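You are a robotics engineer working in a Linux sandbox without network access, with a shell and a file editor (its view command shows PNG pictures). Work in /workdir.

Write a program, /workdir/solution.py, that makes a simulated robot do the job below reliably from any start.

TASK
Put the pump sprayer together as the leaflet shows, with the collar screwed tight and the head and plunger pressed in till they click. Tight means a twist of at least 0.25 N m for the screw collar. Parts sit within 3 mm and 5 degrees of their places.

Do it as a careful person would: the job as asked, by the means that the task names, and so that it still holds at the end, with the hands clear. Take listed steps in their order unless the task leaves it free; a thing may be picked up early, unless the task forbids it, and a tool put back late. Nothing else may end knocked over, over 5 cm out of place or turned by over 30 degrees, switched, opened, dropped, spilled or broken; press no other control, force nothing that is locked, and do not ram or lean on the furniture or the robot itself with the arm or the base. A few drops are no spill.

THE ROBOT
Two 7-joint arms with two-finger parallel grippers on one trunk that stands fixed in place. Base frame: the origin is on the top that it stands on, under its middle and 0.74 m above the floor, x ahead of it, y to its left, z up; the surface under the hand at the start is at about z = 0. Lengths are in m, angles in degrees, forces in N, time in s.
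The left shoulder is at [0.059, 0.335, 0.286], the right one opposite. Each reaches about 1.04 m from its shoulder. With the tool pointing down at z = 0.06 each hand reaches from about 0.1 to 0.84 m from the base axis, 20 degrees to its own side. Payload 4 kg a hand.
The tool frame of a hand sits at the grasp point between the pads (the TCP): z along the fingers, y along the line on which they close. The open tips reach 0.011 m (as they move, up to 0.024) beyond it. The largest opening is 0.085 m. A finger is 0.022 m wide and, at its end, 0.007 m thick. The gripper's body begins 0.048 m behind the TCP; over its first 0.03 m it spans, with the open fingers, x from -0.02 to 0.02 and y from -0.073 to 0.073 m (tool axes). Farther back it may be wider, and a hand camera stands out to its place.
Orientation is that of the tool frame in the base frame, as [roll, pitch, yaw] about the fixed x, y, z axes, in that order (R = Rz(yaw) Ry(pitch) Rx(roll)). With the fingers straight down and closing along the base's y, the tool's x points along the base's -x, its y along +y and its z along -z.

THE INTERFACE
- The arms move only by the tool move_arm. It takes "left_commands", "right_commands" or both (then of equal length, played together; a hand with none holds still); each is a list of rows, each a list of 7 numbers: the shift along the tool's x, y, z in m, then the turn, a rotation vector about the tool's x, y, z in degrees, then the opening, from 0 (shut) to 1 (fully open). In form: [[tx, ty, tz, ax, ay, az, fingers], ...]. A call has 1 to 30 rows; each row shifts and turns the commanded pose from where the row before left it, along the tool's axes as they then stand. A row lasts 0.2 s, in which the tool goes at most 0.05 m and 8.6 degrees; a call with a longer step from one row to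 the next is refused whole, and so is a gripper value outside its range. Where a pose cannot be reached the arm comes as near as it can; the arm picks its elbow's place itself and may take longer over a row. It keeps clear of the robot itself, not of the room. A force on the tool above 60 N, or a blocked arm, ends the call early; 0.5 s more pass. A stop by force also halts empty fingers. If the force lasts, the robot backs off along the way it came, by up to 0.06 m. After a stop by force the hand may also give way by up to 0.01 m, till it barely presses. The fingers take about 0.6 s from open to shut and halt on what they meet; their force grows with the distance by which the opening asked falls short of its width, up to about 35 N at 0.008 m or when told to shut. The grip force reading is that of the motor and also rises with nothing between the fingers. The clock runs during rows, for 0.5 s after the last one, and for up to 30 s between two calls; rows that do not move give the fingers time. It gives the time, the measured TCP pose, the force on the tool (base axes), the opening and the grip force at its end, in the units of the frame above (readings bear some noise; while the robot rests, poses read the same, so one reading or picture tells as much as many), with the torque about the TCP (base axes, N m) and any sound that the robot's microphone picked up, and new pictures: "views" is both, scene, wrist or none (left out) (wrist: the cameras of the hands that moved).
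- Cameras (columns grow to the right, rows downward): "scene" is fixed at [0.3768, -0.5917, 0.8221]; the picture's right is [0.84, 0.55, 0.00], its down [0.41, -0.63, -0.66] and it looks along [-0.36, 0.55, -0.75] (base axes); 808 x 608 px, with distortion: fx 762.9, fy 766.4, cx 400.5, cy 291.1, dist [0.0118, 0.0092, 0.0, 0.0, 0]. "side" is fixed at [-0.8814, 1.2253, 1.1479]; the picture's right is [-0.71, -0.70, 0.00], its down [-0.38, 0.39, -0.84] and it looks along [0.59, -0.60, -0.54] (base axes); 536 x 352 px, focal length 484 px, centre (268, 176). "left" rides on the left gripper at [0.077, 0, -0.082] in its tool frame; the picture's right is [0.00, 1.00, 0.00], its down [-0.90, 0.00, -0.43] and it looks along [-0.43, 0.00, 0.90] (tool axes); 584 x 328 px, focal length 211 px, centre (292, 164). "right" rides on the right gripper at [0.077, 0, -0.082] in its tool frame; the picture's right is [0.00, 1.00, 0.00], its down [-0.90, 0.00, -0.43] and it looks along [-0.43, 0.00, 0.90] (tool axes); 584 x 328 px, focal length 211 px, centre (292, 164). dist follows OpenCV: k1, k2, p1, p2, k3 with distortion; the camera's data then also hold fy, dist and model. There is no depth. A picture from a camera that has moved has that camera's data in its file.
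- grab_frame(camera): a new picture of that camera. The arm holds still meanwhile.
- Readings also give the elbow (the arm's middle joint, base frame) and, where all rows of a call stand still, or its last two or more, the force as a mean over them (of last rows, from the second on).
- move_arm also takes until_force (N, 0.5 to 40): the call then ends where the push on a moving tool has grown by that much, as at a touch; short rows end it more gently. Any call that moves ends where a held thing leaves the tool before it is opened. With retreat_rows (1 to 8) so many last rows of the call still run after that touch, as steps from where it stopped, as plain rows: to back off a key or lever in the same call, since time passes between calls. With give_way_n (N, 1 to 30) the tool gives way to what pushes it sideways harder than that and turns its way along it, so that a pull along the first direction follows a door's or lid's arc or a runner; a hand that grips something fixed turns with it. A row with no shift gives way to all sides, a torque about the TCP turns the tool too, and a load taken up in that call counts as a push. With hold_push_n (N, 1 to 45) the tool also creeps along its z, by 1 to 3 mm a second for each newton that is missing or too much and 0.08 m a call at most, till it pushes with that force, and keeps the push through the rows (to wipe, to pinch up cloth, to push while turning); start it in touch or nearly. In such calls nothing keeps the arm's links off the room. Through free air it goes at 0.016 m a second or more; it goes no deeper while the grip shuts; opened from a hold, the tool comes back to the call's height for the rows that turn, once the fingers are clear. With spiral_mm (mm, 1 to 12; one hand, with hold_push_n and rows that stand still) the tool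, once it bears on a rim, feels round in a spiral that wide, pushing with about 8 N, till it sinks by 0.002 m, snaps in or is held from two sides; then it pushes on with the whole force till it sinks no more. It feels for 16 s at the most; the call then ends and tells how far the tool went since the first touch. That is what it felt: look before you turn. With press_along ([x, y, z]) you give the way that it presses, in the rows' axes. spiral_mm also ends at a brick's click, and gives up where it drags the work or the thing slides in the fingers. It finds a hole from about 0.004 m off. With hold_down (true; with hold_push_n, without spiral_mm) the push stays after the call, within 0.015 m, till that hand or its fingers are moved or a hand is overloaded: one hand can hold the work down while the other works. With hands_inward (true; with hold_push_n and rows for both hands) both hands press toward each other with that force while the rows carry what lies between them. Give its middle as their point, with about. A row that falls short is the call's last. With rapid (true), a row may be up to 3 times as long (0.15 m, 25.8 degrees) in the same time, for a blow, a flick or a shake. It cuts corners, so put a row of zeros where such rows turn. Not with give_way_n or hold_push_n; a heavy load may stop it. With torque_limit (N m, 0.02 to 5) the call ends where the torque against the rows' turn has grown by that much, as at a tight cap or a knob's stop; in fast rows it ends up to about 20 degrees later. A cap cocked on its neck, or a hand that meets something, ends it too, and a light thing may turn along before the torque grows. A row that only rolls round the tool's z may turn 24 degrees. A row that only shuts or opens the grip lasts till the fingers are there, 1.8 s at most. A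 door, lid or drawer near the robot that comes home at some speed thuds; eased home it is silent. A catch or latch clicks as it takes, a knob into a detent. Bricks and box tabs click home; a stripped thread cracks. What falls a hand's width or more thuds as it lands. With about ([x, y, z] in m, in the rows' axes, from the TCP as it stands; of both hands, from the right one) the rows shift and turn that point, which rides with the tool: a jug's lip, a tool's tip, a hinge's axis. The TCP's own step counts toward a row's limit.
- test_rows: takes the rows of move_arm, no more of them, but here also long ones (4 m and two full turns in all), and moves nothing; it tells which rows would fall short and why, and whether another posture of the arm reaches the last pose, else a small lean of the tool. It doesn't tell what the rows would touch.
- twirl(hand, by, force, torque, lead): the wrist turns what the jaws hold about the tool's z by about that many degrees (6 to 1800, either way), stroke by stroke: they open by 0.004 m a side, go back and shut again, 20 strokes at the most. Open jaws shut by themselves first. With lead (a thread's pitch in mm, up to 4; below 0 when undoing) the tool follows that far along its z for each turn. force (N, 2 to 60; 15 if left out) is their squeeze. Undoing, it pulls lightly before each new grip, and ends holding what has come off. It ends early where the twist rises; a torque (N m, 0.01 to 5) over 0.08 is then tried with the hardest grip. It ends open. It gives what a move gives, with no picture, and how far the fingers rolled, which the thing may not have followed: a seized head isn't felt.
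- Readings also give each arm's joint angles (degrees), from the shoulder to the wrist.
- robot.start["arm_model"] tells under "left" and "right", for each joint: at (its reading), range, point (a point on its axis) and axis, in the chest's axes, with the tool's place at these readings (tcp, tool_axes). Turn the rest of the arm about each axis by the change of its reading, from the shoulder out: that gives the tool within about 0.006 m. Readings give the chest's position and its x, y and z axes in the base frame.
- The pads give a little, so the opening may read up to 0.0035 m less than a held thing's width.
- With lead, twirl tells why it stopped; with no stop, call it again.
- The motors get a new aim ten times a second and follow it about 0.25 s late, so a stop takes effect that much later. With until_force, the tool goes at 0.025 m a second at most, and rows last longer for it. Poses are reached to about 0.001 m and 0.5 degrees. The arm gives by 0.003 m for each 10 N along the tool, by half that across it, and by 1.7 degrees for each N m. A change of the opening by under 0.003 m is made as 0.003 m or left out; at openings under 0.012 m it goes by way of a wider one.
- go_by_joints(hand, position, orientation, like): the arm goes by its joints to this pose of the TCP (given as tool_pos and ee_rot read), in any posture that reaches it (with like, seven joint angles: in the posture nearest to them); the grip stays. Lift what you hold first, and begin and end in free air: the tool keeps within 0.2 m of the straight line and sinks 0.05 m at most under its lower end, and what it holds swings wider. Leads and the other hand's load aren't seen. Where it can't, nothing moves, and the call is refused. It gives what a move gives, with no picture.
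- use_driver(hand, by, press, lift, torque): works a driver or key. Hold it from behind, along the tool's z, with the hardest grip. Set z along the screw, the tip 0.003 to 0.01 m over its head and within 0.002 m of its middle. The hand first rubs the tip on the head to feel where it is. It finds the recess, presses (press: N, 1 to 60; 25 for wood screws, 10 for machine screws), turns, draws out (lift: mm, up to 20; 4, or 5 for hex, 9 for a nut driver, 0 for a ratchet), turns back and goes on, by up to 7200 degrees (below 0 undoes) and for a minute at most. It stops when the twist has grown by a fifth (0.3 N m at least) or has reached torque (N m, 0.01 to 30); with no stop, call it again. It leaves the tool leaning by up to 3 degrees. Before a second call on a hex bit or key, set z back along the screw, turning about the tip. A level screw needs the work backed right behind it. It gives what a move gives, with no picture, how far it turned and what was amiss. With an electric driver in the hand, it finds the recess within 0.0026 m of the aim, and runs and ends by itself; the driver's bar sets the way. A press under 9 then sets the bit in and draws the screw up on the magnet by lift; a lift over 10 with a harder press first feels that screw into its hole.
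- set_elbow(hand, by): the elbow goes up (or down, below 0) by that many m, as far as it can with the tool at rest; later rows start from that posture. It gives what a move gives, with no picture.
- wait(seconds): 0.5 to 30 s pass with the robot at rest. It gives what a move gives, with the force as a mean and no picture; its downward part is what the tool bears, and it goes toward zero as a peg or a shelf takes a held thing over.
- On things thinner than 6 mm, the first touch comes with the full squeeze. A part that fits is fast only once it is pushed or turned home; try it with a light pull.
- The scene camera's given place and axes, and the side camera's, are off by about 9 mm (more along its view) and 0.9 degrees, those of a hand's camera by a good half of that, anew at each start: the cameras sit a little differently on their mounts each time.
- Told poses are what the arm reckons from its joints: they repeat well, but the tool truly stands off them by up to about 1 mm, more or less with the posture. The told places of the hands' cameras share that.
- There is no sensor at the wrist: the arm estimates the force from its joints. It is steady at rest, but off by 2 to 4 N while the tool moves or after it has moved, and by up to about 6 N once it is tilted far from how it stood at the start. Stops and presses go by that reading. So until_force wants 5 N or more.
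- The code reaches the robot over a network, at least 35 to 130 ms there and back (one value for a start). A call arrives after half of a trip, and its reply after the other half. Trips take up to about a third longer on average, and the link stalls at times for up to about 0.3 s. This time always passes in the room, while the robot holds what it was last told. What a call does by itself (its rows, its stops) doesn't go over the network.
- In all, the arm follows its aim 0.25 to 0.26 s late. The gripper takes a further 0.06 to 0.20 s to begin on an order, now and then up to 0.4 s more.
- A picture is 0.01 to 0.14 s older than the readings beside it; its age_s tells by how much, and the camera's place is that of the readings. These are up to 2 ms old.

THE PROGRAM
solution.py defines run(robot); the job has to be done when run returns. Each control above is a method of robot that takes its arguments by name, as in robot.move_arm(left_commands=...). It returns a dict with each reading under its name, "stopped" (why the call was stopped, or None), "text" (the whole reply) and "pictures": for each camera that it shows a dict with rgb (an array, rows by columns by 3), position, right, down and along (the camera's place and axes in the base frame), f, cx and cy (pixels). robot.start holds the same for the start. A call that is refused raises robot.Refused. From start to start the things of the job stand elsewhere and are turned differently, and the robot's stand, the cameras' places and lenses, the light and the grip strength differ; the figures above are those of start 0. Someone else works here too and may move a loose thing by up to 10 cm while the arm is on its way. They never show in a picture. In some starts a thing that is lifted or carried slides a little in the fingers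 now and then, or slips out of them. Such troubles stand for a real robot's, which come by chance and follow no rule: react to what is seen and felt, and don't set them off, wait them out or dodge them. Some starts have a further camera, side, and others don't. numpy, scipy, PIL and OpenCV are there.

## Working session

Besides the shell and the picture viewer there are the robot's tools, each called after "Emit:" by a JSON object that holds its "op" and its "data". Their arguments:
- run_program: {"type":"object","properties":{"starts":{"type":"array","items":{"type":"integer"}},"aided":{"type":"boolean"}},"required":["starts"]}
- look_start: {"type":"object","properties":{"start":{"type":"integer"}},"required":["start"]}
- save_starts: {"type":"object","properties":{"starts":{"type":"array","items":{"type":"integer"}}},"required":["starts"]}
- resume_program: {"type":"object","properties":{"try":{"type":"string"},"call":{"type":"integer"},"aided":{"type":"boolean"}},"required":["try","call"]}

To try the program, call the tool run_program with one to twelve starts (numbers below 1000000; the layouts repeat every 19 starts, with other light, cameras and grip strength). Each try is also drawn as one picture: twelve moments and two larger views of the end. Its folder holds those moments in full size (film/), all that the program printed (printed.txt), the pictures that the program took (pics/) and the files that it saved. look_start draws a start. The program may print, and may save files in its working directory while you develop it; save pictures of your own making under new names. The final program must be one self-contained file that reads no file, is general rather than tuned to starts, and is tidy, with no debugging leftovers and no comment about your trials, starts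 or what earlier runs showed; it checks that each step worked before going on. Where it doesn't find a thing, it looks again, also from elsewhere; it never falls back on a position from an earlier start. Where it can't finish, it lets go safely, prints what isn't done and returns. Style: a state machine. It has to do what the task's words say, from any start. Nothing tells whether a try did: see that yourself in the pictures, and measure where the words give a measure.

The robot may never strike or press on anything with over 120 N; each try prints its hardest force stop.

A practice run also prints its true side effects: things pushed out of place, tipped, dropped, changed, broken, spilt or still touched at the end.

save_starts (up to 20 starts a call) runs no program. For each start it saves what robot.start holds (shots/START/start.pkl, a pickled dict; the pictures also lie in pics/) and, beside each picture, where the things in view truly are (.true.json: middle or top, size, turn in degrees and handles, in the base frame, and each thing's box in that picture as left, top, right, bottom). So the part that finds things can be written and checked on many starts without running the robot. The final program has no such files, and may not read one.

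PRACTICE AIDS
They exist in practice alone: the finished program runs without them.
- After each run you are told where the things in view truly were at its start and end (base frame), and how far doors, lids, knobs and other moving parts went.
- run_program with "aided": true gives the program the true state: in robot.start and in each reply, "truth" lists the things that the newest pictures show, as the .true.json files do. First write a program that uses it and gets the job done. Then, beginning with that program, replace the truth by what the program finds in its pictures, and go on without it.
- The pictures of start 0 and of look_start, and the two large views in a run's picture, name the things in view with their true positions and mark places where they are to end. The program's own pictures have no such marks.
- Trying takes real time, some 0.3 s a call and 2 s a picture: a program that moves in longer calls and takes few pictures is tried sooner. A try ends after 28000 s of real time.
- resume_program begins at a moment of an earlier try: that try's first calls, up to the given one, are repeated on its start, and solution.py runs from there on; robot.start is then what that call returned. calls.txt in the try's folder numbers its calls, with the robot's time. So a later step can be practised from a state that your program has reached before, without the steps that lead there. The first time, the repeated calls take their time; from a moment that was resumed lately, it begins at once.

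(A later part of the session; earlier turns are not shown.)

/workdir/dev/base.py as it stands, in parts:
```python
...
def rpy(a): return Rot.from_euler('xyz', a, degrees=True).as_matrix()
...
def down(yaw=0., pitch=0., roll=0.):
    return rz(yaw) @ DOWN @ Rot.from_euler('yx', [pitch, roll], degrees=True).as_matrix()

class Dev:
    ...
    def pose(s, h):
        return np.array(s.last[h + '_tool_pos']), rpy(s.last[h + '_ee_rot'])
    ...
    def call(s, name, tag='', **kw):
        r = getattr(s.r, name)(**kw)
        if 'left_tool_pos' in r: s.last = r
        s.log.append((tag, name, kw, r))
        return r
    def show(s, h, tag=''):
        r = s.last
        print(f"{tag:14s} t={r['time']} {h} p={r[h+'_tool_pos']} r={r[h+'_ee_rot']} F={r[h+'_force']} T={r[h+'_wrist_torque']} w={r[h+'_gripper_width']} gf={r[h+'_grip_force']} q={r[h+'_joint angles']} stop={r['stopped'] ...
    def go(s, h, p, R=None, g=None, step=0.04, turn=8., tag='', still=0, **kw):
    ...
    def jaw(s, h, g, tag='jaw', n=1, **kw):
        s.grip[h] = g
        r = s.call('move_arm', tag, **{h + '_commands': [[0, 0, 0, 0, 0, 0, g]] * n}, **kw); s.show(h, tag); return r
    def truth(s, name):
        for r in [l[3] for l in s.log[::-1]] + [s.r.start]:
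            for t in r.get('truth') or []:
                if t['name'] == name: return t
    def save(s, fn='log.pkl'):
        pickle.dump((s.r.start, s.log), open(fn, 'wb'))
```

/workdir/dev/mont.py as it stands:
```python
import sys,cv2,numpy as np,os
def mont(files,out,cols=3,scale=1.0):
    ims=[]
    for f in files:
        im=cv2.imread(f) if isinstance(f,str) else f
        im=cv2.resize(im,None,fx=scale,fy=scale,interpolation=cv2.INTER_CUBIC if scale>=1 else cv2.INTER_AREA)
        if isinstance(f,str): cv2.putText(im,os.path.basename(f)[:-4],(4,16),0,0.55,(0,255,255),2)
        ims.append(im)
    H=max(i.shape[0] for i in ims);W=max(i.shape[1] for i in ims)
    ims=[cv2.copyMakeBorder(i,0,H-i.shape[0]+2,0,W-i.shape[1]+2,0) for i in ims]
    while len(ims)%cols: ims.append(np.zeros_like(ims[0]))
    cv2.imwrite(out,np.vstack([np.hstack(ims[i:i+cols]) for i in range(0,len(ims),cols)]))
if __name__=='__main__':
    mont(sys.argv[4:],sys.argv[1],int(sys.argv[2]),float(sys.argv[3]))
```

View /workdir/v/m.png

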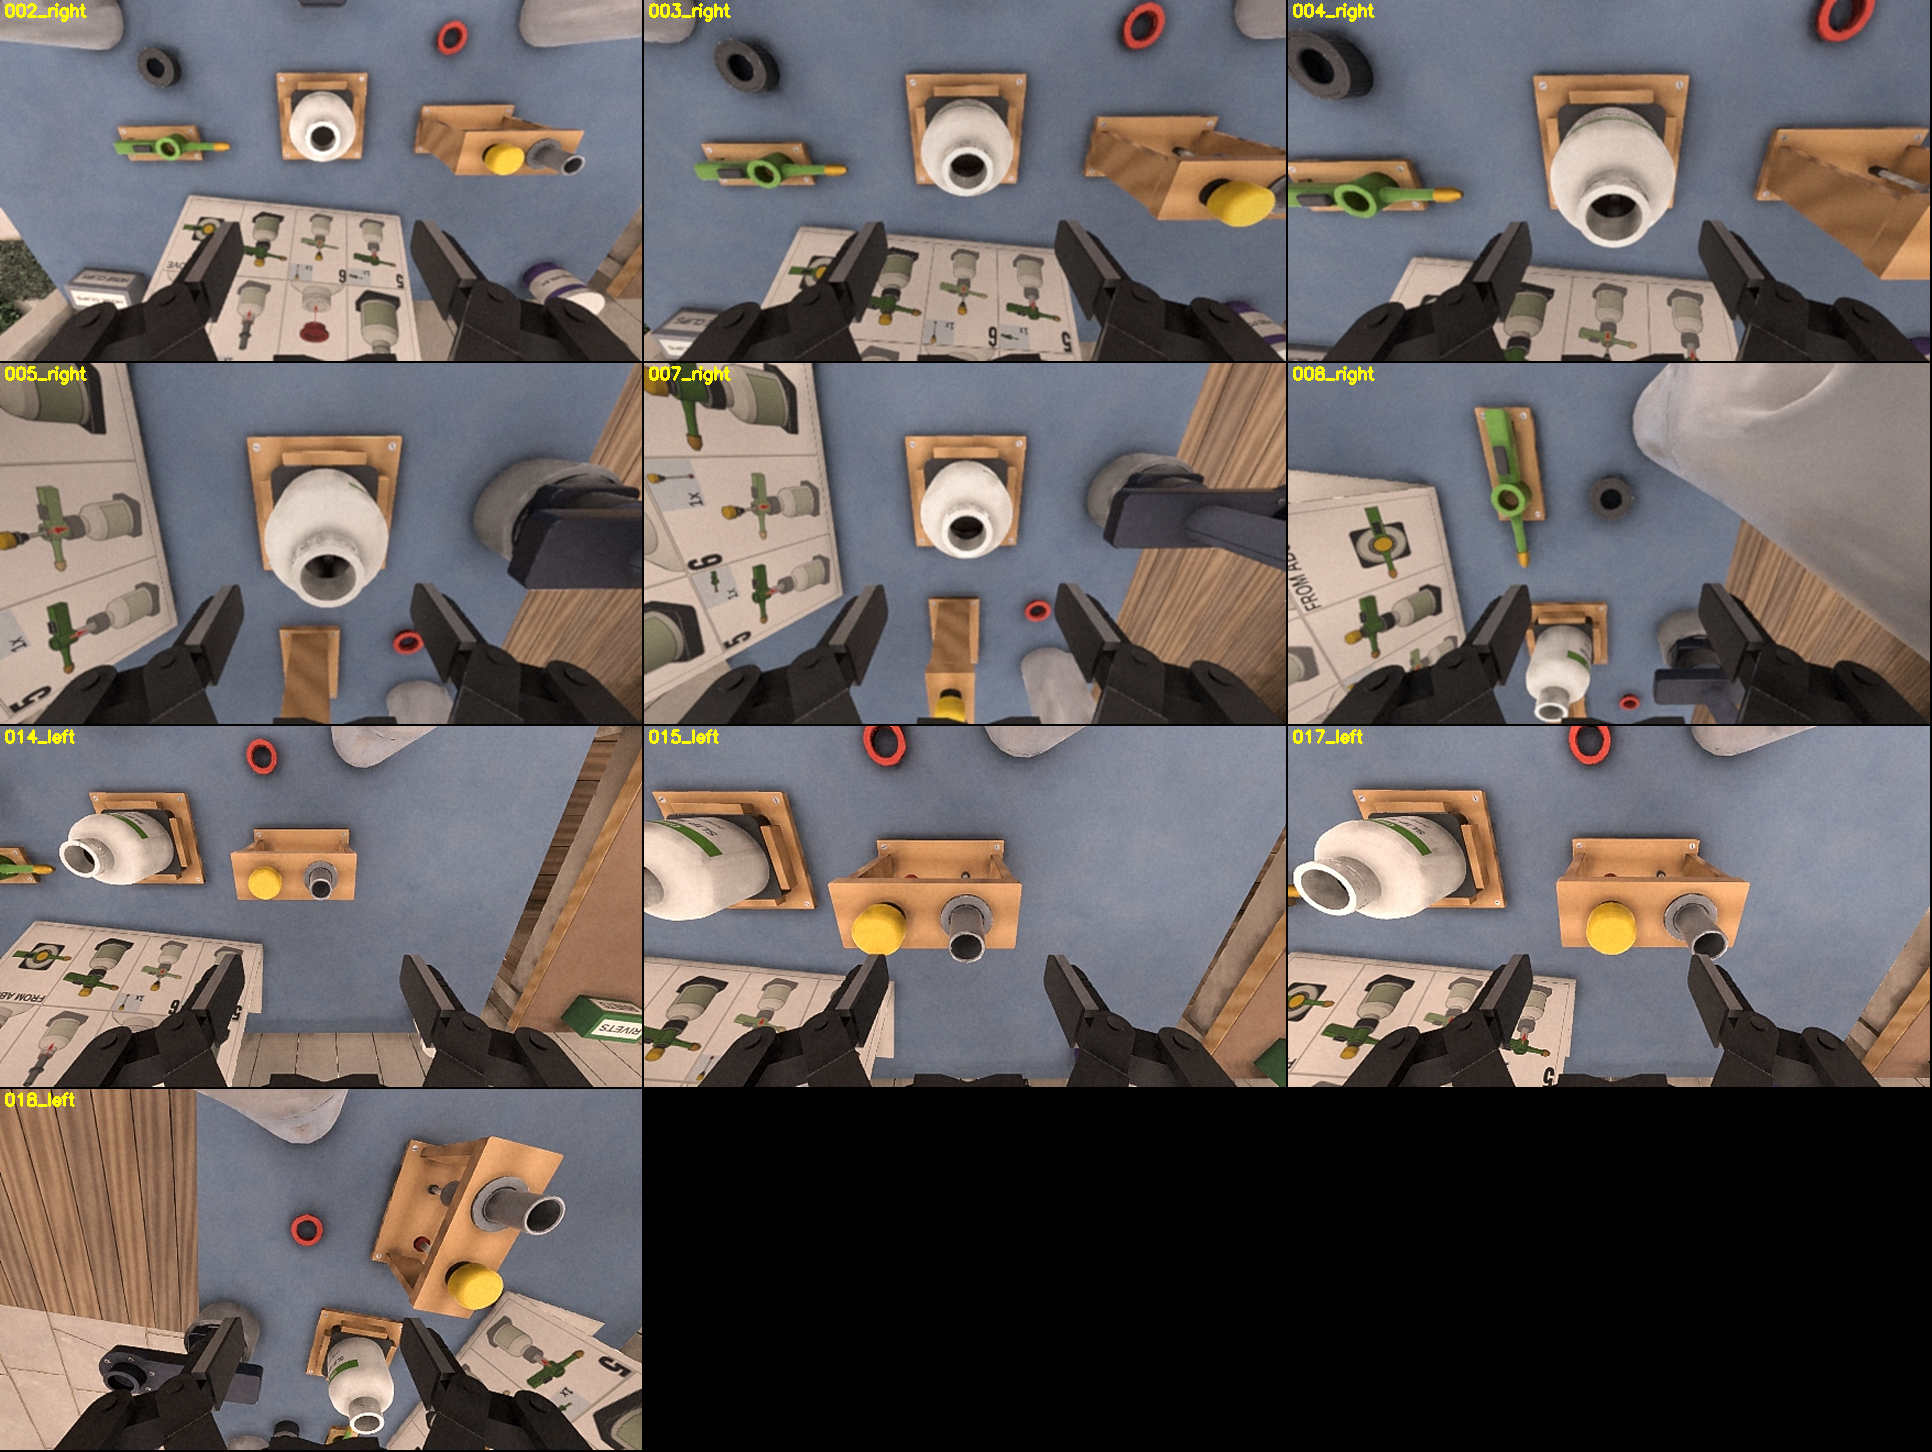

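```bash
cd /workdir; cat > dev/kin.py <<'E'
class Kin:
    """Forward and inverse kinematics of one arm, from the robot's own description."""
    def __init__(s, model, chest):
        s.at = np.radians(model['at']); s.lim = np.radians(model['range'])
        s.pt = np.array(model['point']) + chest
        s.ax = np.array(model['axis']); s.ax /= np.linalg.norm(s.ax, axis=1)[:, None]
        s.tcp = np.array(model['tcp']) + chest
        u, _, v = np.linalg.svd(np.array(model['tool_axes']).T); s.R0 = u @ v
        s.K = np.array([[[0, -a[2], a[1]], [a[2], 0, -a[0]], [-a[1], a[0], 0]] for a in s.ax])
        s.KK = s.K @ s.K
    def fk(s, q):
        d = q - s.at
        E = np.eye(3) + np.sin(d)[:, None, None] * s.K + (1 - np.cos(d))[:, None, None] * s.KK
        R = np.eye(3); t = np.zeros(3); P = np.empty((7, 3)); A = np.empty((7, 3))
        for i in range(7):
            P[i] = R @ s.pt[i] + t; A[i] = R @ s.ax[i]
            R = R @ E[i]; t = P[i] - R @ s.pt[i]
        return R @ s.tcp + t, R @ s.R0, P, A
    def ik(s, p, R, q, q3=0., n=60):
        q = np.array(q, float)
        for _ in range(n):
            pc, Rc, P, A = s.fk(q)
            e = np.r_[p - pc, Rot.from_matrix(R @ Rc.T).as_rotvec() * 0.3, (q3 - q[2]) * 0.1]
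            if np.abs(e).max() < 1e-4: break
            J = np.vstack([np.cross(A, pc - P).T, A.T * 0.3, np.eye(7)[2] * 0.1])
            dq = np.linalg.solve(J.T @ J + 1e-5 * np.eye(7), J.T @ e)
            q += dq * min(1, 0.3 / np.abs(dq).max())
        else: return None
        return (q + np.pi) % (2 * np.pi) - np.pi
E
cat > dev/t1.py <<'E'
exec(open('dev/base.py').read()); exec(open('dev/kin.py').read())
st,log=pickle.load(open('runs/002_start1/log.pkl','rb'))
np.set_printoptions(precision=4,suppress=True,linewidth=200)
for h in ('left','right'):
    k=Kin(st['arm_model'][h],np.array(st['chest position']))
    print(h,k.fk(np.zeros(7)))
    for l in log[::3]:
        r=l[3]; p,R,P,A=k.fk(np.radians(r[h+'_joint angles']))
        print(p-r[h+'_tool_pos'], np.degrees(Rot.from_matrix(R.T@rpy(r[h+'_ee_rot'])).as_rotvec()), P[3]-r[h+'_elbow'])
for l in log:
    for c,p in l[3]['pictures'].items():
        if c in('left','right'):
            r=l[3];R=rpy(r[c+'_ee_rot'])
            print(c,R.T@(p['position']-r[c+'_tool_pos']),R.T@p['right'],R.T@p['along'],p['age_s'],[k for k in p])
E
python3 dev/t1.py
```

```text
left (array([0.0602, 0.3285, 1.3305]), array([[-1.    ,  0.0001,  0.0002],
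       [-0.0001, -1.    , -0.    ],
       [ 0.0002, -0.    ,  1.    ]]), array([[0.0601, 0.3299, 0.1576],
       [0.0601, 0.3353, 0.2859],
       [0.0601, 0.3417, 0.4963],
       [0.0601, 0.3353, 0.7067],
       [0.0601, 0.3289, 0.9151],
       [0.0601, 0.3287, 1.021 ],
       [0.0601, 0.3285, 1.1885]]), array([[ 0.    ,  0.    , -1.    ],
       [ 0.0001,  1.    ,  0.    ],
       [ 0.    ,  0.    ,  1.    ],
       [ 0.0001,  1.    , -0.    ],
       [ 0.    ,  0.    ,  1.    ],
       [ 0.    ,  1.    , -0.    ],
       [ 0.0002, -0.    ,  1.    ]]))
[ 0.0001 -0.0002 -0.    ] [-0.0071 -0.0248 -0.0489] [ 0.0008 -0.0001 -0.0002]
[ 0.0001 -0.0006 -0.    ] [ 0.0087 -0.0128 -0.1574] [-0.0002  0.     -0.0004]
[ 0.0001 -0.0005 -0.    ] [ 0.0087 -0.0128 -0.1574] [-0.0004  0.     -0.0005]
[ 0.0001 -0.0007 -0.    ] [ 0.0087 -0.0128 -0.1574] [-0.0004  0.     -0.0005]
[-0.      0.0001 -0.    ] [ 0.0658 -0.0039  0.08  ] [-0.     -0.0001  0.0004]
[0.0002 0.0001 0.0001] [-0.012   0.0064 -0.0772] [ 0.0002 -0.0007 -0.0003]
right (array([ 0.0601, -0.3287,  1.3306]), array([[-1.    , -0.0001,  0.    ],
       [ 0.0001, -1.    , -0.    ],
       [ 0.    , -0.    ,  1.    ]]), array([[ 0.0601, -0.3301,  0.1576],
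       [ 0.0601, -0.3355,  0.2859],
       [ 0.0601, -0.3419,  0.4963],
       [ 0.0601, -0.3355,  0.7067],
       [ 0.0602, -0.3291,  0.9152],
       [ 0.0601, -0.3289,  1.0211],
       [ 0.0601, -0.3287,  1.1886]]), array([[ 0.    ,  0.    ,  1.    ],
       [-0.    ,  1.    ,  0.    ],
       [ 0.    , -0.    , -1.    ],
       [ 0.0001,  1.    , -0.    ],
       [-0.    ,  0.    , -1.    ],
       [ 0.    ,  1.    ,  0.    ],
       [-0.    ,  0.    , -1.    ]]))
[0.0002 0.0001 0.0004] [0.0029 0.0131 0.0293] [-0.0003 -0.0005  0.0007]
[ 0.0006 -0.0006 -0.0001] [-0.0082  0.0562  0.0052] [ 0.0001  0.0004 -0.0002]
[ 0.0002 -0.0003  0.    ] [-0.0044  0.0138  0.0755] [-0.     -0.0002 -0.0002]
[ 0.0002 -0.0002  0.0004] [ 0.05   -0.0265 -0.0038] [-0.0003 -0.0001  0.0007]
[ 0.0001 -0.0001  0.0004] [ 0.05   -0.0265 -0.0038] [-0.      0.0005 -0.0005]
[ 0.0002 -0.0001  0.0004] [-0.0444  0.0405 -0.0036] [-0.0005  0.0005  0.    ]
left [ 0.0781  0.0009 -0.0815] [-0.001   1.      0.0014] [-0.4303 -0.0016  0.9026] 0.035 ['position', 'right', 'down', 'along', 'f', 'cx', 'cy', 'age_s', 'rgb']
right [ 0.0773 -0.0006 -0.0816] [-0.0008  1.      0.0014] [-0.4304 -0.0016  0.9026] 0.046 ['position', 'right', 'down', 'along', 'f', 'cx', 'cy', 'age_s', 'rgb']
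right [ 0.0772 -0.0005 -0.082 ] [-0.0014  1.      0.0016] [-0.4291 -0.002   0.9033] 0.019 ['position', 'right', 'down', 'along', 'f', 'cx', 'cy', 'age_s', 'rgb']
right [ 0.0773 -0.0008 -0.0815] [-0.0015  1.      0.0012] [-0.4303 -0.0016  0.9028] 0.025 ['position', 'right', 'down', 'along', 'f', 'cx', 'cy', 'age_s', 'rgb']
right [ 0.0776  0.0008 -0.0817] [-0.0015  1.     -0.0001] [-0.4282 -0.0004  0.9036] 0.025 ['position', 'right', 'down', 'along', 'f', 'cx', 'cy', 'age_s', 'rgb']
right [ 0.0776  0.0001 -0.082 ] [-0.0003  1.     -0.0005] [-0.4288  0.0003  0.9034] 0.021 ['position', 'right', 'down', 'along', 'f', 'cx', 'cy', 'age_s', 'rgb']
right [ 0.0778  0.0003 -0.0815] [ 0.0002  1.     -0.0009] [-0.4288  0.0008  0.9034] 0.038 ['position', 'right', 'down', 'along', 'f', 'cx', 'cy', 'age_s', 'rgb']
right [ 0.0776  0.0005 -0.0818] [-0.0021  1.     -0.0006] [-0.429  -0.0004  0.9034] 0.035 ['position', 'right', 'down', 'along', 'f', 'cx', 'cy', 'age_s', 'rgb']
right [ 0.0776  0.0003 -0.0816] [ 0.0001  1.     -0.0013] [-0.4282  0.0011  0.9036] 0.039 ['position', 'right', 'down', 'along', 'f', 'cx', 'cy', 'age_s', 'rgb']
right [ 0.0778  0.0004 -0.0816] [-0.0014  1.     -0.0005] [-0.4296 -0.0002  0.9031] 0.026 ['position', 'right', 'down', 'along', 'f', 'cx', 'cy', 'age_s', 'rgb']
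right [ 0.0778  0.0004 -0.0815] [-0.0014  1.     -0.0007] [-0.4296 -0.      0.903 ] 0.037 ['position', 'right', 'down', 'along', 'f', 'cx', 'cy', 'age_s', 'rgb']
left [ 0.078   0.0007 -0.0817] [0.     1.     0.0006] [-0.4297 -0.0006  0.903 ] 0.045 ['position', 'right', 'down', 'along', 'f', 'cx', 'cy', 'age_s', 'rgb']
left [ 0.078   0.0008 -0.0815] [-0.0008  1.      0.002 ] [-0.4301 -0.0022  0.9028] 0.031 ['position', 'right', 'down', 'along', 'f', 'cx', 'cy', 'age_s', 'rgb']
left [ 0.0779  0.0008 -0.0819] [-0.0005  1.      0.001 ] [-0.429  -0.001   0.9033] 0.044 ['position', 'right', 'down', 'along', 'f', 'cx', 'cy', 'age_s', 'rgb']
left [ 0.0781 -0.0008 -0.0818] [-0.0017  1.      0.0016] [-0.4319 -0.0022  0.9019] 0.037 ['position', 'right', 'down', 'along', 'f', 'cx', 'cy', 'age_s', 'rgb']
left [ 0.0781 -0.001  -0.0818] [-0.0015  1.      0.0007] [-0.4317 -0.0012  0.902 ] 0.034 ['position', 'right', 'down', 'along', 'f', 'cx', 'cy', 'age_s', 'rgb']
```

```bash
cd /workdir; cat >> dev/base.py <<'E'
    def exact(s, h, p, R=None, tag='', **kw):
        R = s.pose(h)[1] if R is None else R
        s.go(h, p, R, still=2, tag=tag + '.', **{k: v for k, v in kw.items() if k != 'views'})
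        return s.go(h, p, R, still=1, tag=tag, **{k: v for k, v in kw.items() if k == 'views'})
    def joints(s, h, p, R, q3=0., tag='J'):
        k = Kin(s.r.start['arm_model'][h], np.array(s.r.start['chest position']))
        q = k.ik(np.array(p), R, np.radians(s.last[h + '_joint angles']), np.radians(q3))
        print('like', None if q is None else np.degrees(q).round(1))
        try:
            r = s.call('go_by_joints', tag, hand=h, position=[float(x) for x in p], orientation=[float(x) for x in Rot.from_matrix(R).as_euler('xyz', degrees=True)], like=[float(x) for x in np.degrees(q)])
            s.show(h, tag)
        except s.r.Refused as e:
            print('refused', e)
    def test(s, h, p, R, **kw):
        rows = s.rows(h, p, R, n=1)
        r = s.r.test_rows(**{h + '_commands': rows}); print('TEST', p, {k: v for k, v in r.items() if k != 'text'})
E
cat > dev/e2.py <<'E'
def run(robot):
    d = Dev(robot)
    T = {t['name']: np.array(t['centre']) for t in robot.start['truth']}
    b = T['sprayer bottle']; c = T['neck seal']
    try:
        d.joints('left', [0.25, 0.55, 0.36], down(-90))
        d.test('right', [c[0], c[1], 0.03], down(90))
        d.test('right', [0.03, 0.08, 0.03], down(90))
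        d.test('right', [0.1, -0.22, 0.03], down(90))
        d.joints('right', [c[0], c[1], 0.25], down(120))
        d.go('right', [c[0], c[1], 0.25], down(150), views='both', tag='S0')
        d.go('right', [c[0], c[1], 0.25], down(180), views='both', tag='S0')
        for g in (0.8, 0.6, 0.47, 0.3, 0.15, 0.0):
            d.jaw('right', g, views='wrist')
        d.jaw('right', 0.66)
        d.go('right', [c[0], c[1], 0.25], down(270), views='both', tag='S0')
    finally:
        d.save()
E
cat dev/base.py dev/kin.py dev/e2.py > solution.py
```

```text
(no output)
```

Emit:
{"op": "run_program", "data": {"starts": [10], "aided": true}}

```text
start 10: the program ran to its end; ended at 38 s after 15 calls; force stops 0; side effects: none; picture: runs/003_start10/film.png
truly, at the start (base frame, m): neck seal middle [0.139, 0.11, 0.006], turned -58.0 degrees; pump barrel middle [0.23, 0.27, 0.092], turned -90.0 degrees; screw collar middle [0.11, -0.227, 0.011], turned -52.0 degrees; sprayer head middle [0.25, -0.248, 0.025], turned -90.0 degrees; pump plunger middle [0.23, 0.21, 0.099], turned -90.0 degrees; sprayer leaflet middle [0.531, 0.068, 0.133], turned -90.0 degrees; sprayer bottle middle [0.21, 0.0, 0.069], turned -90.0 degrees; glass polish tub middle [0.58, 0.52, 0.045], turned -72.0 degrees
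truly, at the end (base frame, m): neck seal middle [0.139, 0.11, 0.006], turned -58.0 degrees; pump barrel middle [0.23, 0.27, 0.092], turned -90.0 degrees; screw collar middle [0.11, -0.227, 0.011], turned -52.0 degrees; sprayer head middle [0.25, -0.248, 0.025], turned -90.0 degrees; pump plunger middle [0.23, 0.21, 0.099], turned -90.0 degrees; sprayer bottle middle [0.21, 0.0, 0.069], turned -90.0 degrees; sprayer leaflet middle [0.531, 0.068, 0.133], turned -90.0 degrees
3, -0.2] T=[0.03, 0.0, 0.03] w=0.0853 gf=0.1 q=[76.2, 21.8, -5.1, 90.3, 2.2, 67.9, -111.6] stop=None {"right joints allow a turn about the tool's z of": [70.0, -340.0]}
S0             t=27.8 right p=[0.1393, 0.1099, 0.2495] r=[-179.9, -0.1, -0.1] F=[-0.1, -0.1, -0.9] T=[0.0, 0.06, -0.04] w=0.0853 gf=0.1 q=[71.7, 22.2, -11.4, 90.1, 4.8, 68.0, -84.2] stop=None {"right joints allow a turn about the tool's z of": [100.0, -310.0]}
jaw            t=28.8 right p=[0.1393, 0.1099, 0.2505] r=[-179.9, -0.1, -0.2] F=[-0.3, -0.3, -0.5] T=[0.04, 0.02, -0.03] w=0.0685 gf=0.1 q=[71.7, 22.2, -11.4, 90.0, 4.7, 68.2, -84.2] stop=None {"right joints allow a turn about the tool's z of": [100.0, -310.0]}
jaw            t=29.8 right p=[0.1393, 0.1099, 0.2493] r=[-179.9, -0.1, -0.2] F=[-0.6, 0.2, 0.1] T=[0.02, -0.05, -0.02] w=0.0512 gf=0.0 q=[71.7, 22.2, -11.4, 90.1, 4.7, 68.0, -84.3] stop=None {"right joints allow a turn about the tool's z of": [100.0, -310.0]}
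jaw            t=30.7 right p=[0.1394, 0.11, 0.2505] r=[-179.9, -0.1, -0.2] F=[-0.4, 0.1, -0.1] T=[0.0, -0.04, -0.02] w=0.0403 gf=0.0 q=[71.7, 22.2, -11.4, 90.0, 4.7, 68.2, -84.2] stop=None {"right joints allow a turn about the tool's z of": [100.0, -310.0]}
jaw            t=31.9 right p=[0.1394, 0.11, 0.2504] r=[-179.9, -0.1, -0.2] F=[-0.4, 0.2, -0.2] T=[-0.01, -0.03, 0.0] w=0.0251 gf=0.1 q=[71.7, 22.2, -11.4, 90.0, 4.7, 68.1, -84.2] stop=None {"right joints allow a turn about the tool's z of": [100.0, -310.0]}
jaw            t=32.9 right p=[0.1394, 0.11, 0.2505] r=[-179.9, -0.1, -0.2] F=[-0.3, 0.1, -0.1] T=[0.0, -0.02, 0.0] w=0.0124 gf=0.0 q=[71.7, 22.2, -11.4, 90.0, 4.7, 68.1, -84.2] stop=None {"right joints allow a turn about the tool's z of": [100.0, -310.0]}
jaw            t=33.9 right p=[0.1394, 0.11, 0.2505] r=[-179.9, -0.1, -0.2] F=[-0.4, 0.2, 0.0] T=[0.0, -0.03, -0.01] w=0.0 gf=23.1 q=[71.7, 22.2, -11.4, 90.0, 4.7, 68.1, -84.2] stop=None {"right joints allow a turn about the tool's z of": [100.0, -310.0]}
jaw            t=35.1 right p=[0.1394, 0.11, 0.2504] r=[-179.9, -0.1, -0.2] F=[-0.4, 0.1, -0.2] T=[0.0, -0.03, 0.0] w=0.0561 gf=0.1 q=[71.7, 22.2, -11.4, 90.0, 4.7, 68.1, -84.2] stop=None {"right joints allow a turn about the tool's z of": [100.0, -310.0]}
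S0             t=38.0 right p=[0.1392, 0.1098, 0.25] r=[-179.6, -0.1, 90.2] F=[0.3, -0.2, -0.6] T=[-0.02, 0.09, 0.02] w=0.0561 gf=0.0 q=[57.9, 25.1, -31.7, 89.4, 13.4, 69.4, -1.8] stop=None {"right joints allow a turn about the tool's z of": [190.0, -220.0]}
```

```bash
cd /workdir; cut -c1-700 runs/003_start10/printed.txt | head -12; P=runs/003_start10/pics; ls $P | tr '\n' ' '; python3 dev/mont.py v/m.png 3 1.1 $(ls $P/*_right.png | tail -9)
```

```text
like [-49.4  -2.9   0.   99.6  -0.   83.3 -40.6]
J              t=10.2 left p=[0.2502, 0.5501, 0.3602] r=[-179.9, -0.1, 89.9] F=[2.5, 1.1, -0.5] T=[-0.02, 0.39, 0.1] w=0.0853 gf=0.1 q=[-56.5, -2.7, -6.7, 99.4, -0.2, 83.4, -40.1] stop=None 
TEST [np.float64(0.139), np.float64(0.11), 0.03] {'stopped': None, 'every row is in reach': '', 'truth': [{'name': 'neck seal', 'centre': [0.139, 0.11, 0.006], 'size': [0.041, 0.041, 0.012], 'yaw': -58.0, 'tilt': 0, 'foot_top_z': [0.0, 0.012]}, {'name': 'pump barrel', 'centre': [0.23, 0.27, 0.092], 'size': [0.04, 0.04, 0.156], 'yaw': -90.0, 'tilt': 0, 'foot_top_z': [0.014, 0.17]}, {'name': 'screw collar', 'centre': [0.11, -0.227, 0.011], 'size': [0.053, 0.053, 0.022], 'yaw': -52.0, 'tilt': 0, 'foot_top_z': [0.0, 0.022]}, {'name': 'sprayer head', 'centre': [0.25, -0.248, 0.025], 'size': [0.188, 0.038, 0.031], 'yaw': -90.0, 'tilt': 0, 'foot_top_z': [0.009, 0.04]}, {'name': 'pump plunger', 'cen
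TEST [0.03, 0.08, 0.03] {'stopped': None, 'right hand would fall short': "row 1 (row 1: the arm would meet the robot's body; short by 0.022 m and 4.0 degrees; no clear posture reaches the last pose from here; it does with the tool turned by [-15.0, 0.0, 0.0] degrees about the base axes)", 'truth': [{'name': 'neck seal', 'centre': [0.139, 0.11, 0.006], 'size': [0.041, 0.041, 0.012], 'yaw': -58.0, 'tilt': 0, 'foot_top_z': [0.0, 0.012]}, {'name': 'pump barrel', 'centre': [0.23, 0.27, 0.092], 'size': [0.04, 0.04, 0.156], 'yaw': -90.0, 'tilt': 0, 'foot_top_z': [0.014, 0.17]}, {'name': 'screw collar', 'centre': [0.11, -0.227, 0.011], 'size': [0.053, 0.053, 0.022], 'yaw': -52.0, 'tilt': 0, 'foot_to
TEST [0.1, -0.22, 0.03] {'stopped': None, 'right hand would fall short': 'row 1 (row 1: joint 4 at its end (1 is at the shoulder); short by 0.123 m and 24.0 degrees; no clear posture reaches the last pose from here; it does with the tool turned by [-30.0, 0.0, 0.0] degrees about the base axes)', 'truth': [{'name': 'neck seal', 'centre': [0.139, 0.11, 0.006], 'size': [0.041, 0.041, 0.012], 'yaw': -58.0, 'tilt': 0, 'foot_top_z': [0.0, 0.012]}, {'name': 'pump barrel', 'centre': [0.23, 0.27, 0.092], 'size': [0.04, 0.04, 0.156], 'yaw': -90.0, 'tilt': 0, 'foot_top_z': [0.014, 0.17]}, {'name': 'screw collar', 'centre': [0.11, -0.227, 0.011], 'size': [0.053, 0.053, 0.022], 'yaw': -52.0, 'tilt': 0, '
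like [  79.6   21.7    0.    90.3   -0.    68.1 -139.6]
J              t=25.1 right p=[0.1391, 0.1104, 0.2505] r=[179.9, -0.1, -59.9] F=[-0.2, 0.3, 0.1] T=[0.04, 0.04, -0.06] w=0.0853 gf=0.0 q=[80.5, 21.8, 1.3, 90.0, -0.6, 68.4, -139.0] stop=None 
S0             t=26.4 right p=[0.1389, 0.1098, 0.2495] r=[-179.9, -0.1, -29.9] F=[-0.2, -0.3, -0.2] T=[0.03, 0.0, 0.03] w=0.0853 gf=0.1 q=[76.2, 21.8, -5.1, 90.3, 2.2, 67.9, -111.6] stop=None {"right joints allow a turn about the tool's z of": [70.0, -340.0]}
S0             t=27.8 right p=[0.1393, 0.1099, 0.2495] r=[-179.9, -0.1, -0.1] F=[-0.1, -0.1, -0.9] T=[0.0, 0.06, -0.04] w=0.0853 gf=0.1 q=[71.7, 22.2, -11.4, 90.1, 4.8, 68.0, -84.2] stop=None {"right joints allow a turn about the tool's z of": [100.0, -310.0]}
jaw            t=28.8 right p=[0.1393, 0.1099, 0.2505] r=[-179.9, -0.1, -0.2] F=[-0.3, -0.3, -0.5] T=[0.04, 0.02, -0.03] w=0.0685 gf=0.1 q=[71.7, 22.2, -11.4, 90.0, 4.7, 68.2, -84.2] stop=None {"right joints allow a turn about the tool's z of": [100.0, -310.0]}
jaw            t=29.8 right p=[0.1393, 0.1099, 0.2493] r=[-179.9, -0.1, -0.2] F=[-0.6, 0.2, 0.1] T=[0.02, -0.05, -0.02] w=0.0512 gf=0.0 q=[71.7, 22.2, -11.4, 90.1, 4.7, 68.0, -84.3] stop=None {"right joints allow a turn about the tool's z of": [100.0, -310.0]}
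jaw            t=30.7 right p=[0.1394, 0.11, 0.2505] r=[-179.9, -0.1, -0.2] F=[-0.4, 0.1, -0.1] T=[0.0, -0.04, -0.02] w=0.0403 gf=0.0 q=[71.7, 22.2, -11.4, 90.0, 4.7, 68.2, -84.2] stop=None {"right joints allow a turn about the tool's z of": [100.0, -310.0]}
000_left.json 000_left.png 000_right.json 000_right.png 000_scene.json 000_scene.png 000_side.json 000_side.png 008_right.json 008_right.png 008_scene.json 008_scene.png 009_right.json 009_right.png 009_scene.json 009_scene.png 010_right.json 010_right.png 011_right.json 011_right.png 012_right.json 012_right.png 013_right.json 013_right.png 014_right.json 014_right.png 016_right.json 016_right.png 018_right.json 018_right.png 018_scene.json 018_scene.png 
```

View /workdir/v/m.png

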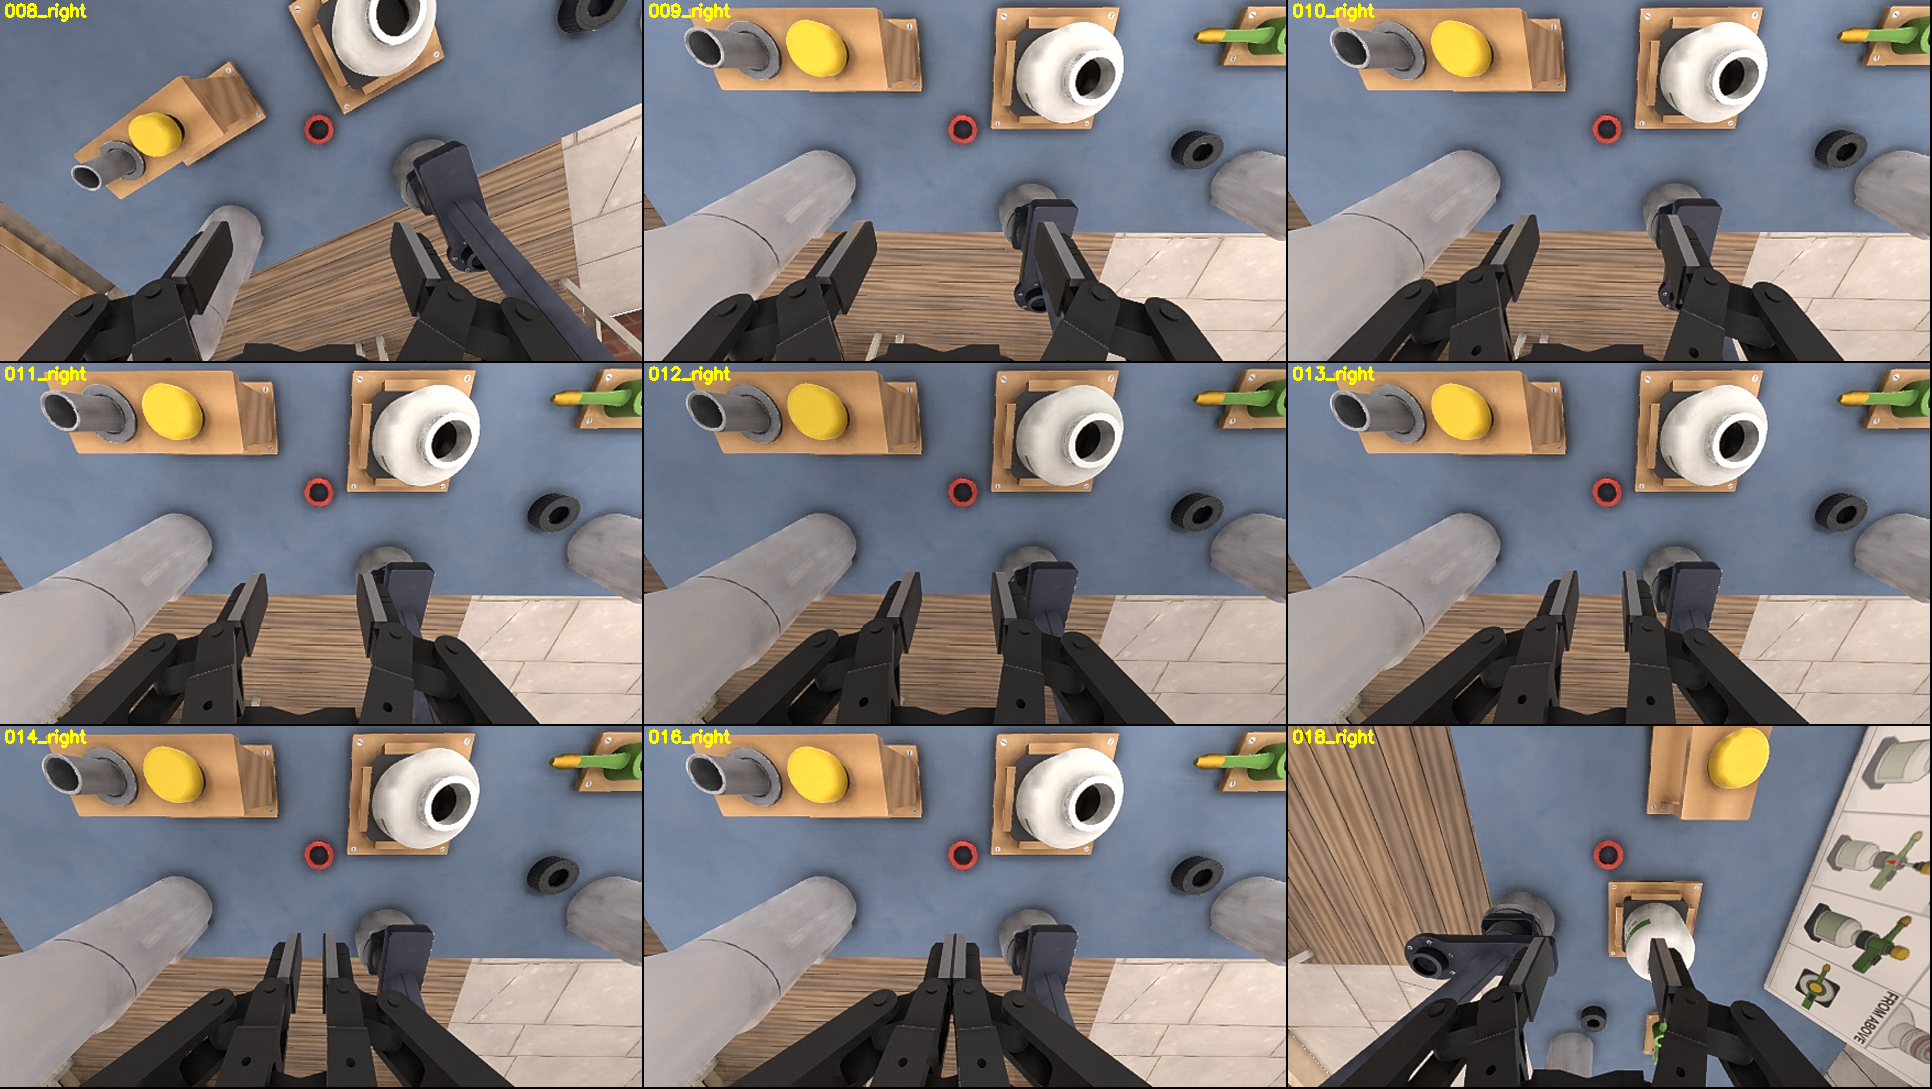

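```bash
cd /workdir; cat > dev/e3.py <<'E'
def run(robot):
    d = Dev(robot)
    T = {t['name']: np.array(t['centre']) for t in robot.start['truth']}
    b = T['sprayer bottle']; c = T['neck seal']
    def tr(n):
        t = d.truth(n); print('   truth', n, t['centre'], t['yaw'], t['tilt'], t['foot_top_z'])
    try:
        d.joints('left', [0.25, 0.55, 0.36], down(-90))
        d.joints('right', [c[0], c[1], 0.25], down(180))
        h = 'right'; R = down(180)
        d.exact(h, [c[0], c[1], 0.06], R, g=0.65, views='wrist', tag='S0')
        d.exact(h, [c[0], c[1], 0.028], R, views='wrist', tag='S1')
        d.jaw(h, 0.0, views='both'); tr('neck seal')
        d.go(h, [c[0], c[1], 0.20], R, views='wrist', tag='S2'); tr('neck seal')
        d.exact(h, [b[0], b[1], 0.185], R, views='both', tag='S3'); tr('neck seal')
        d.exact(h, [b[0], b[1], 0.163], R, views='both', tag='S4'); tr('neck seal')
        d.go(h, [b[0], b[1], 0.135], R, step=0.002, until_force=8, views='both', tag='S5'); tr('neck seal')
        d.call('move_arm', right_commands=[[0, 0, 0, 0, 0, 0, 0]] * 8, hold_push_n=15, views='both'); d.show(h, 'push'); tr('neck seal')
        d.jaw(h, 0.65, views='wrist'); tr('neck seal')
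        d.go(h, [b[0], b[1], 0.19], R, views='both', tag='S6'); tr('neck seal')
        d.go(h, [b[0], b[1], 0.30], R, tag='S7')
        d.go(h, [0.3, -0.3, 0.35], R, tag='S8')
        h = 'left'; c = T['pump barrel']; R = down(-90)
        d.go(h, [c[0], c[1], 0.3], R, g=0.5, tag='B0')
        d.exact(h, [c[0], c[1], 0.2], R, views='wrist', tag='B1')
        d.exact(h, [c[0], c[1], 0.165], R, views='wrist', tag='B2')
        d.jaw(h, 0.0, views='both'); tr('pump barrel')
        d.go(h, [c[0], c[1], 0.33], R, step=0.02, views='both', tag='B3'); tr('pump barrel')
        d.exact(h, [b[0], b[1], 0.30], R, views='both', tag='B4'); tr('pump barrel')
        d.go(h, [b[0], b[1], 0.24], R, step=0.004, until_force=8, views='both', tag='B5'); tr('pump barrel')
        d.go(h, [b[0], b[1], 0.16], R, step=0.004, until_force=8, views='both', tag='B6'); tr('pump barrel')
        d.call('move_arm', left_commands=[[0, 0, 0, 0, 0, 0, 0]] * 8, hold_push_n=15, views='both'); d.show(h, 'push'); tr('pump barrel')
        d.jaw(h, 0.5, views='wrist'); tr('pump barrel'); tr('neck seal')
        d.go(h, [b[0], b[1], 0.22], R, views='both', tag='B7')
    finally:
        d.save()
E
sed -i 's/or \x27\x27)$/or "")/' dev/base.py
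python3 - <<'E'
s=open('/workdir/dev/base.py').read()
s=s.replace("'time', 'stopped', 'truth'))}","'time', 'stopped', 'truth')) and 'allow' not in k}")
s=s.replace("not k.startswith(('left_', 'right_', 'chest'","not k.startswith(('left_', 'right_', 'chest'")
open('/workdir/dev/base.py','w').write(s)
E
cat dev/base.py dev/kin.py dev/e3.py > solution.py
```

```text
(no output)
```

Emit:
{"op": "run_program", "data": {"starts": [10], "aided": true}}

```text
start 10: the program ran to its end; ended at 69 s after 32 calls; force stops 0; side effects: none; picture: runs/004_start10/film.png
truly, at the start (base frame, m): neck seal middle [0.139, 0.11, 0.006], turned -58.0 degrees; pump barrel middle [0.23, 0.27, 0.092], turned -90.0 degrees; screw collar middle [0.11, -0.227, 0.011], turned -52.0 degrees; sprayer head middle [0.25, -0.248, 0.025], turned -90.0 degrees; pump plunger middle [0.23, 0.21, 0.099], turned -90.0 degrees; sprayer leaflet middle [0.531, 0.068, 0.133], turned -90.0 degrees; sprayer bottle middle [0.21, 0.0, 0.069], turned -90.0 degrees; glass polish tub middle [0.58, 0.52, 0.045], turned -72.0 degrees
truly, at the end (base frame, m): neck seal middle [0.21, 0.0, 0.127], turned -49.0 degrees; pump barrel middle [0.21, 0.0, 0.095], turned -91.0 degrees; screw collar middle [0.11, -0.227, 0.011], turned -52.0 degrees; sprayer head middle [0.25, -0.248, 0.025], turned -90.0 degrees; pump plunger middle [0.23, 0.21, 0.099], turned -90.0 degrees; sprayer bottle middle [0.21, 0.0, 0.069], turned -90.0 degrees; sprayer leaflet middle [0.531, 0.068, 0.133], turned -90.0 degrees
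8] w=0.0428 gf=0.1 q=[-59.6, -10.8, -66.1, 140.4, -14.1, 45.0, -86.5] stop=None 
jaw            t=53.7 left p=[0.2301, 0.2704, 0.1649] r=[180.0, 0.0, 90.4] F=[2.1, 0.1, 1.1] T=[-0.04, 0.29, 0.07] w=0.0232 gf=30.9 q=[-59.6, -10.8, -66.1, 140.4, -14.1, 44.9, -86.5] stop=None 
   truth pump barrel [0.23, 0.27, 0.092] -90.0 0 [0.014, 0.17]
B3             t=56.1 left p=[0.2289, 0.2703, 0.33] r=[179.6, 0.0, 89.9] F=[1.5, 0.6, -0.5] T=[-0.07, 0.22, 0.07] w=0.0232 gf=30.9 q=[-45.4, -26.5, -34.9, 115.9, -14.9, 86.0, -75.5] stop=None 
   truth pump barrel [0.229, 0.27, 0.253] -91.0 0 [0.175, 0.331]
B4.            t=58.5 left p=[0.2096, 0.0003, 0.2989] r=[-179.8, 0.1, 90.0] F=[2.2, 0.4, -1.3] T=[0.06, 0.26, 0.06] w=0.0232 gf=31.3 q=[-60.0, -41.5, -77.2, 97.3, -40.4, 93.0, -105.5] stop=None 
B4             t=59.4 left p=[0.2103, -0.0005, 0.2999] r=[-179.9, 0.0, 90.0] F=[2.1, 0.6, -1.6] T=[0.04, 0.26, 0.0] w=0.0232 gf=31.2 q=[-60.2, -41.5, -77.2, 97.0, -40.4, 93.2, -105.6] stop=None 
   truth pump barrel [0.21, -0.001, 0.223] -91.0 1 [0.145, 0.301]
B5             t=63.0 left p=[0.2107, -0.0005, 0.2399] r=[-179.8, 0.1, 90.0] F=[2.4, -0.4, 1.2] T=[0.11, 0.33, 0.07] w=0.0232 gf=31.1 q=[-61.2, -42.7, -83.8, 104.9, -42.9, 83.4, -104.2] stop=None 
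   truth pump barrel [0.21, -0.001, 0.163] -91.0 1 [0.085, 0.241]
B6             t=64.4 left p=[0.2105, 0.0003, 0.2337] r=[-179.8, 0.1, 90.0] F=[3.3, 0.4, -0.7] T=[0.05, 0.37, 0.03] w=0.0232 gf=30.7 q=[-61.3, -41.8, -85.6, 105.7, -42.3, 81.4, -104.9] stop=stopped in row 4 (left hand): the force on the tool changed by as much as was asked; the commanded pose now lies on the row's line, as far along as the tool got 
   truth pump barrel [0.21, 0.0, 0.157] -91.0 1 [0.079, 0.235]
push           t=66.6 left p=[0.2105, -0.0002, 0.1952] r=[179.8, -0.3, 90.0] F=[2.0, 1.6, 0.7] T=[-0.14, 0.2, 0.02] w=0.0232 gf=30.7 q=[-62.9, -42.4, -91.4, 109.7, -44.1, 74.5, -104.5] stop=None 
   truth pump barrel [0.21, 0.0, 0.118] -91.0 0 [0.04, 0.196]
jaw            t=68.0 left p=[0.2105, -0.0001, 0.195] r=[179.8, -0.3, 90.0] F=[2.2, 1.6, 1.0] T=[-0.13, 0.23, 0.03] w=0.0431 gf=0.0 q=[-63.0, -42.5, -91.4, 109.8, -44.1, 74.5, -104.4] stop=None 
   truth pump barrel [0.21, 0.0, 0.095] -91.0 0 [0.017, 0.173]
   truth neck seal [0.21, 0.0, 0.127] -49.0 0 [0.121, 0.133]
B7             t=68.8 left p=[0.2107, -0.0001, 0.22] r=[-179.9, 0.1, 90.0] F=[2.1, 0.4, -2.0] T=[0.01, 0.36, 0.0] w=0.0431 gf=0.1 q=[-61.8, -40.6, -89.0, 107.3, -41.9, 77.6, -105.9] stop=None
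```

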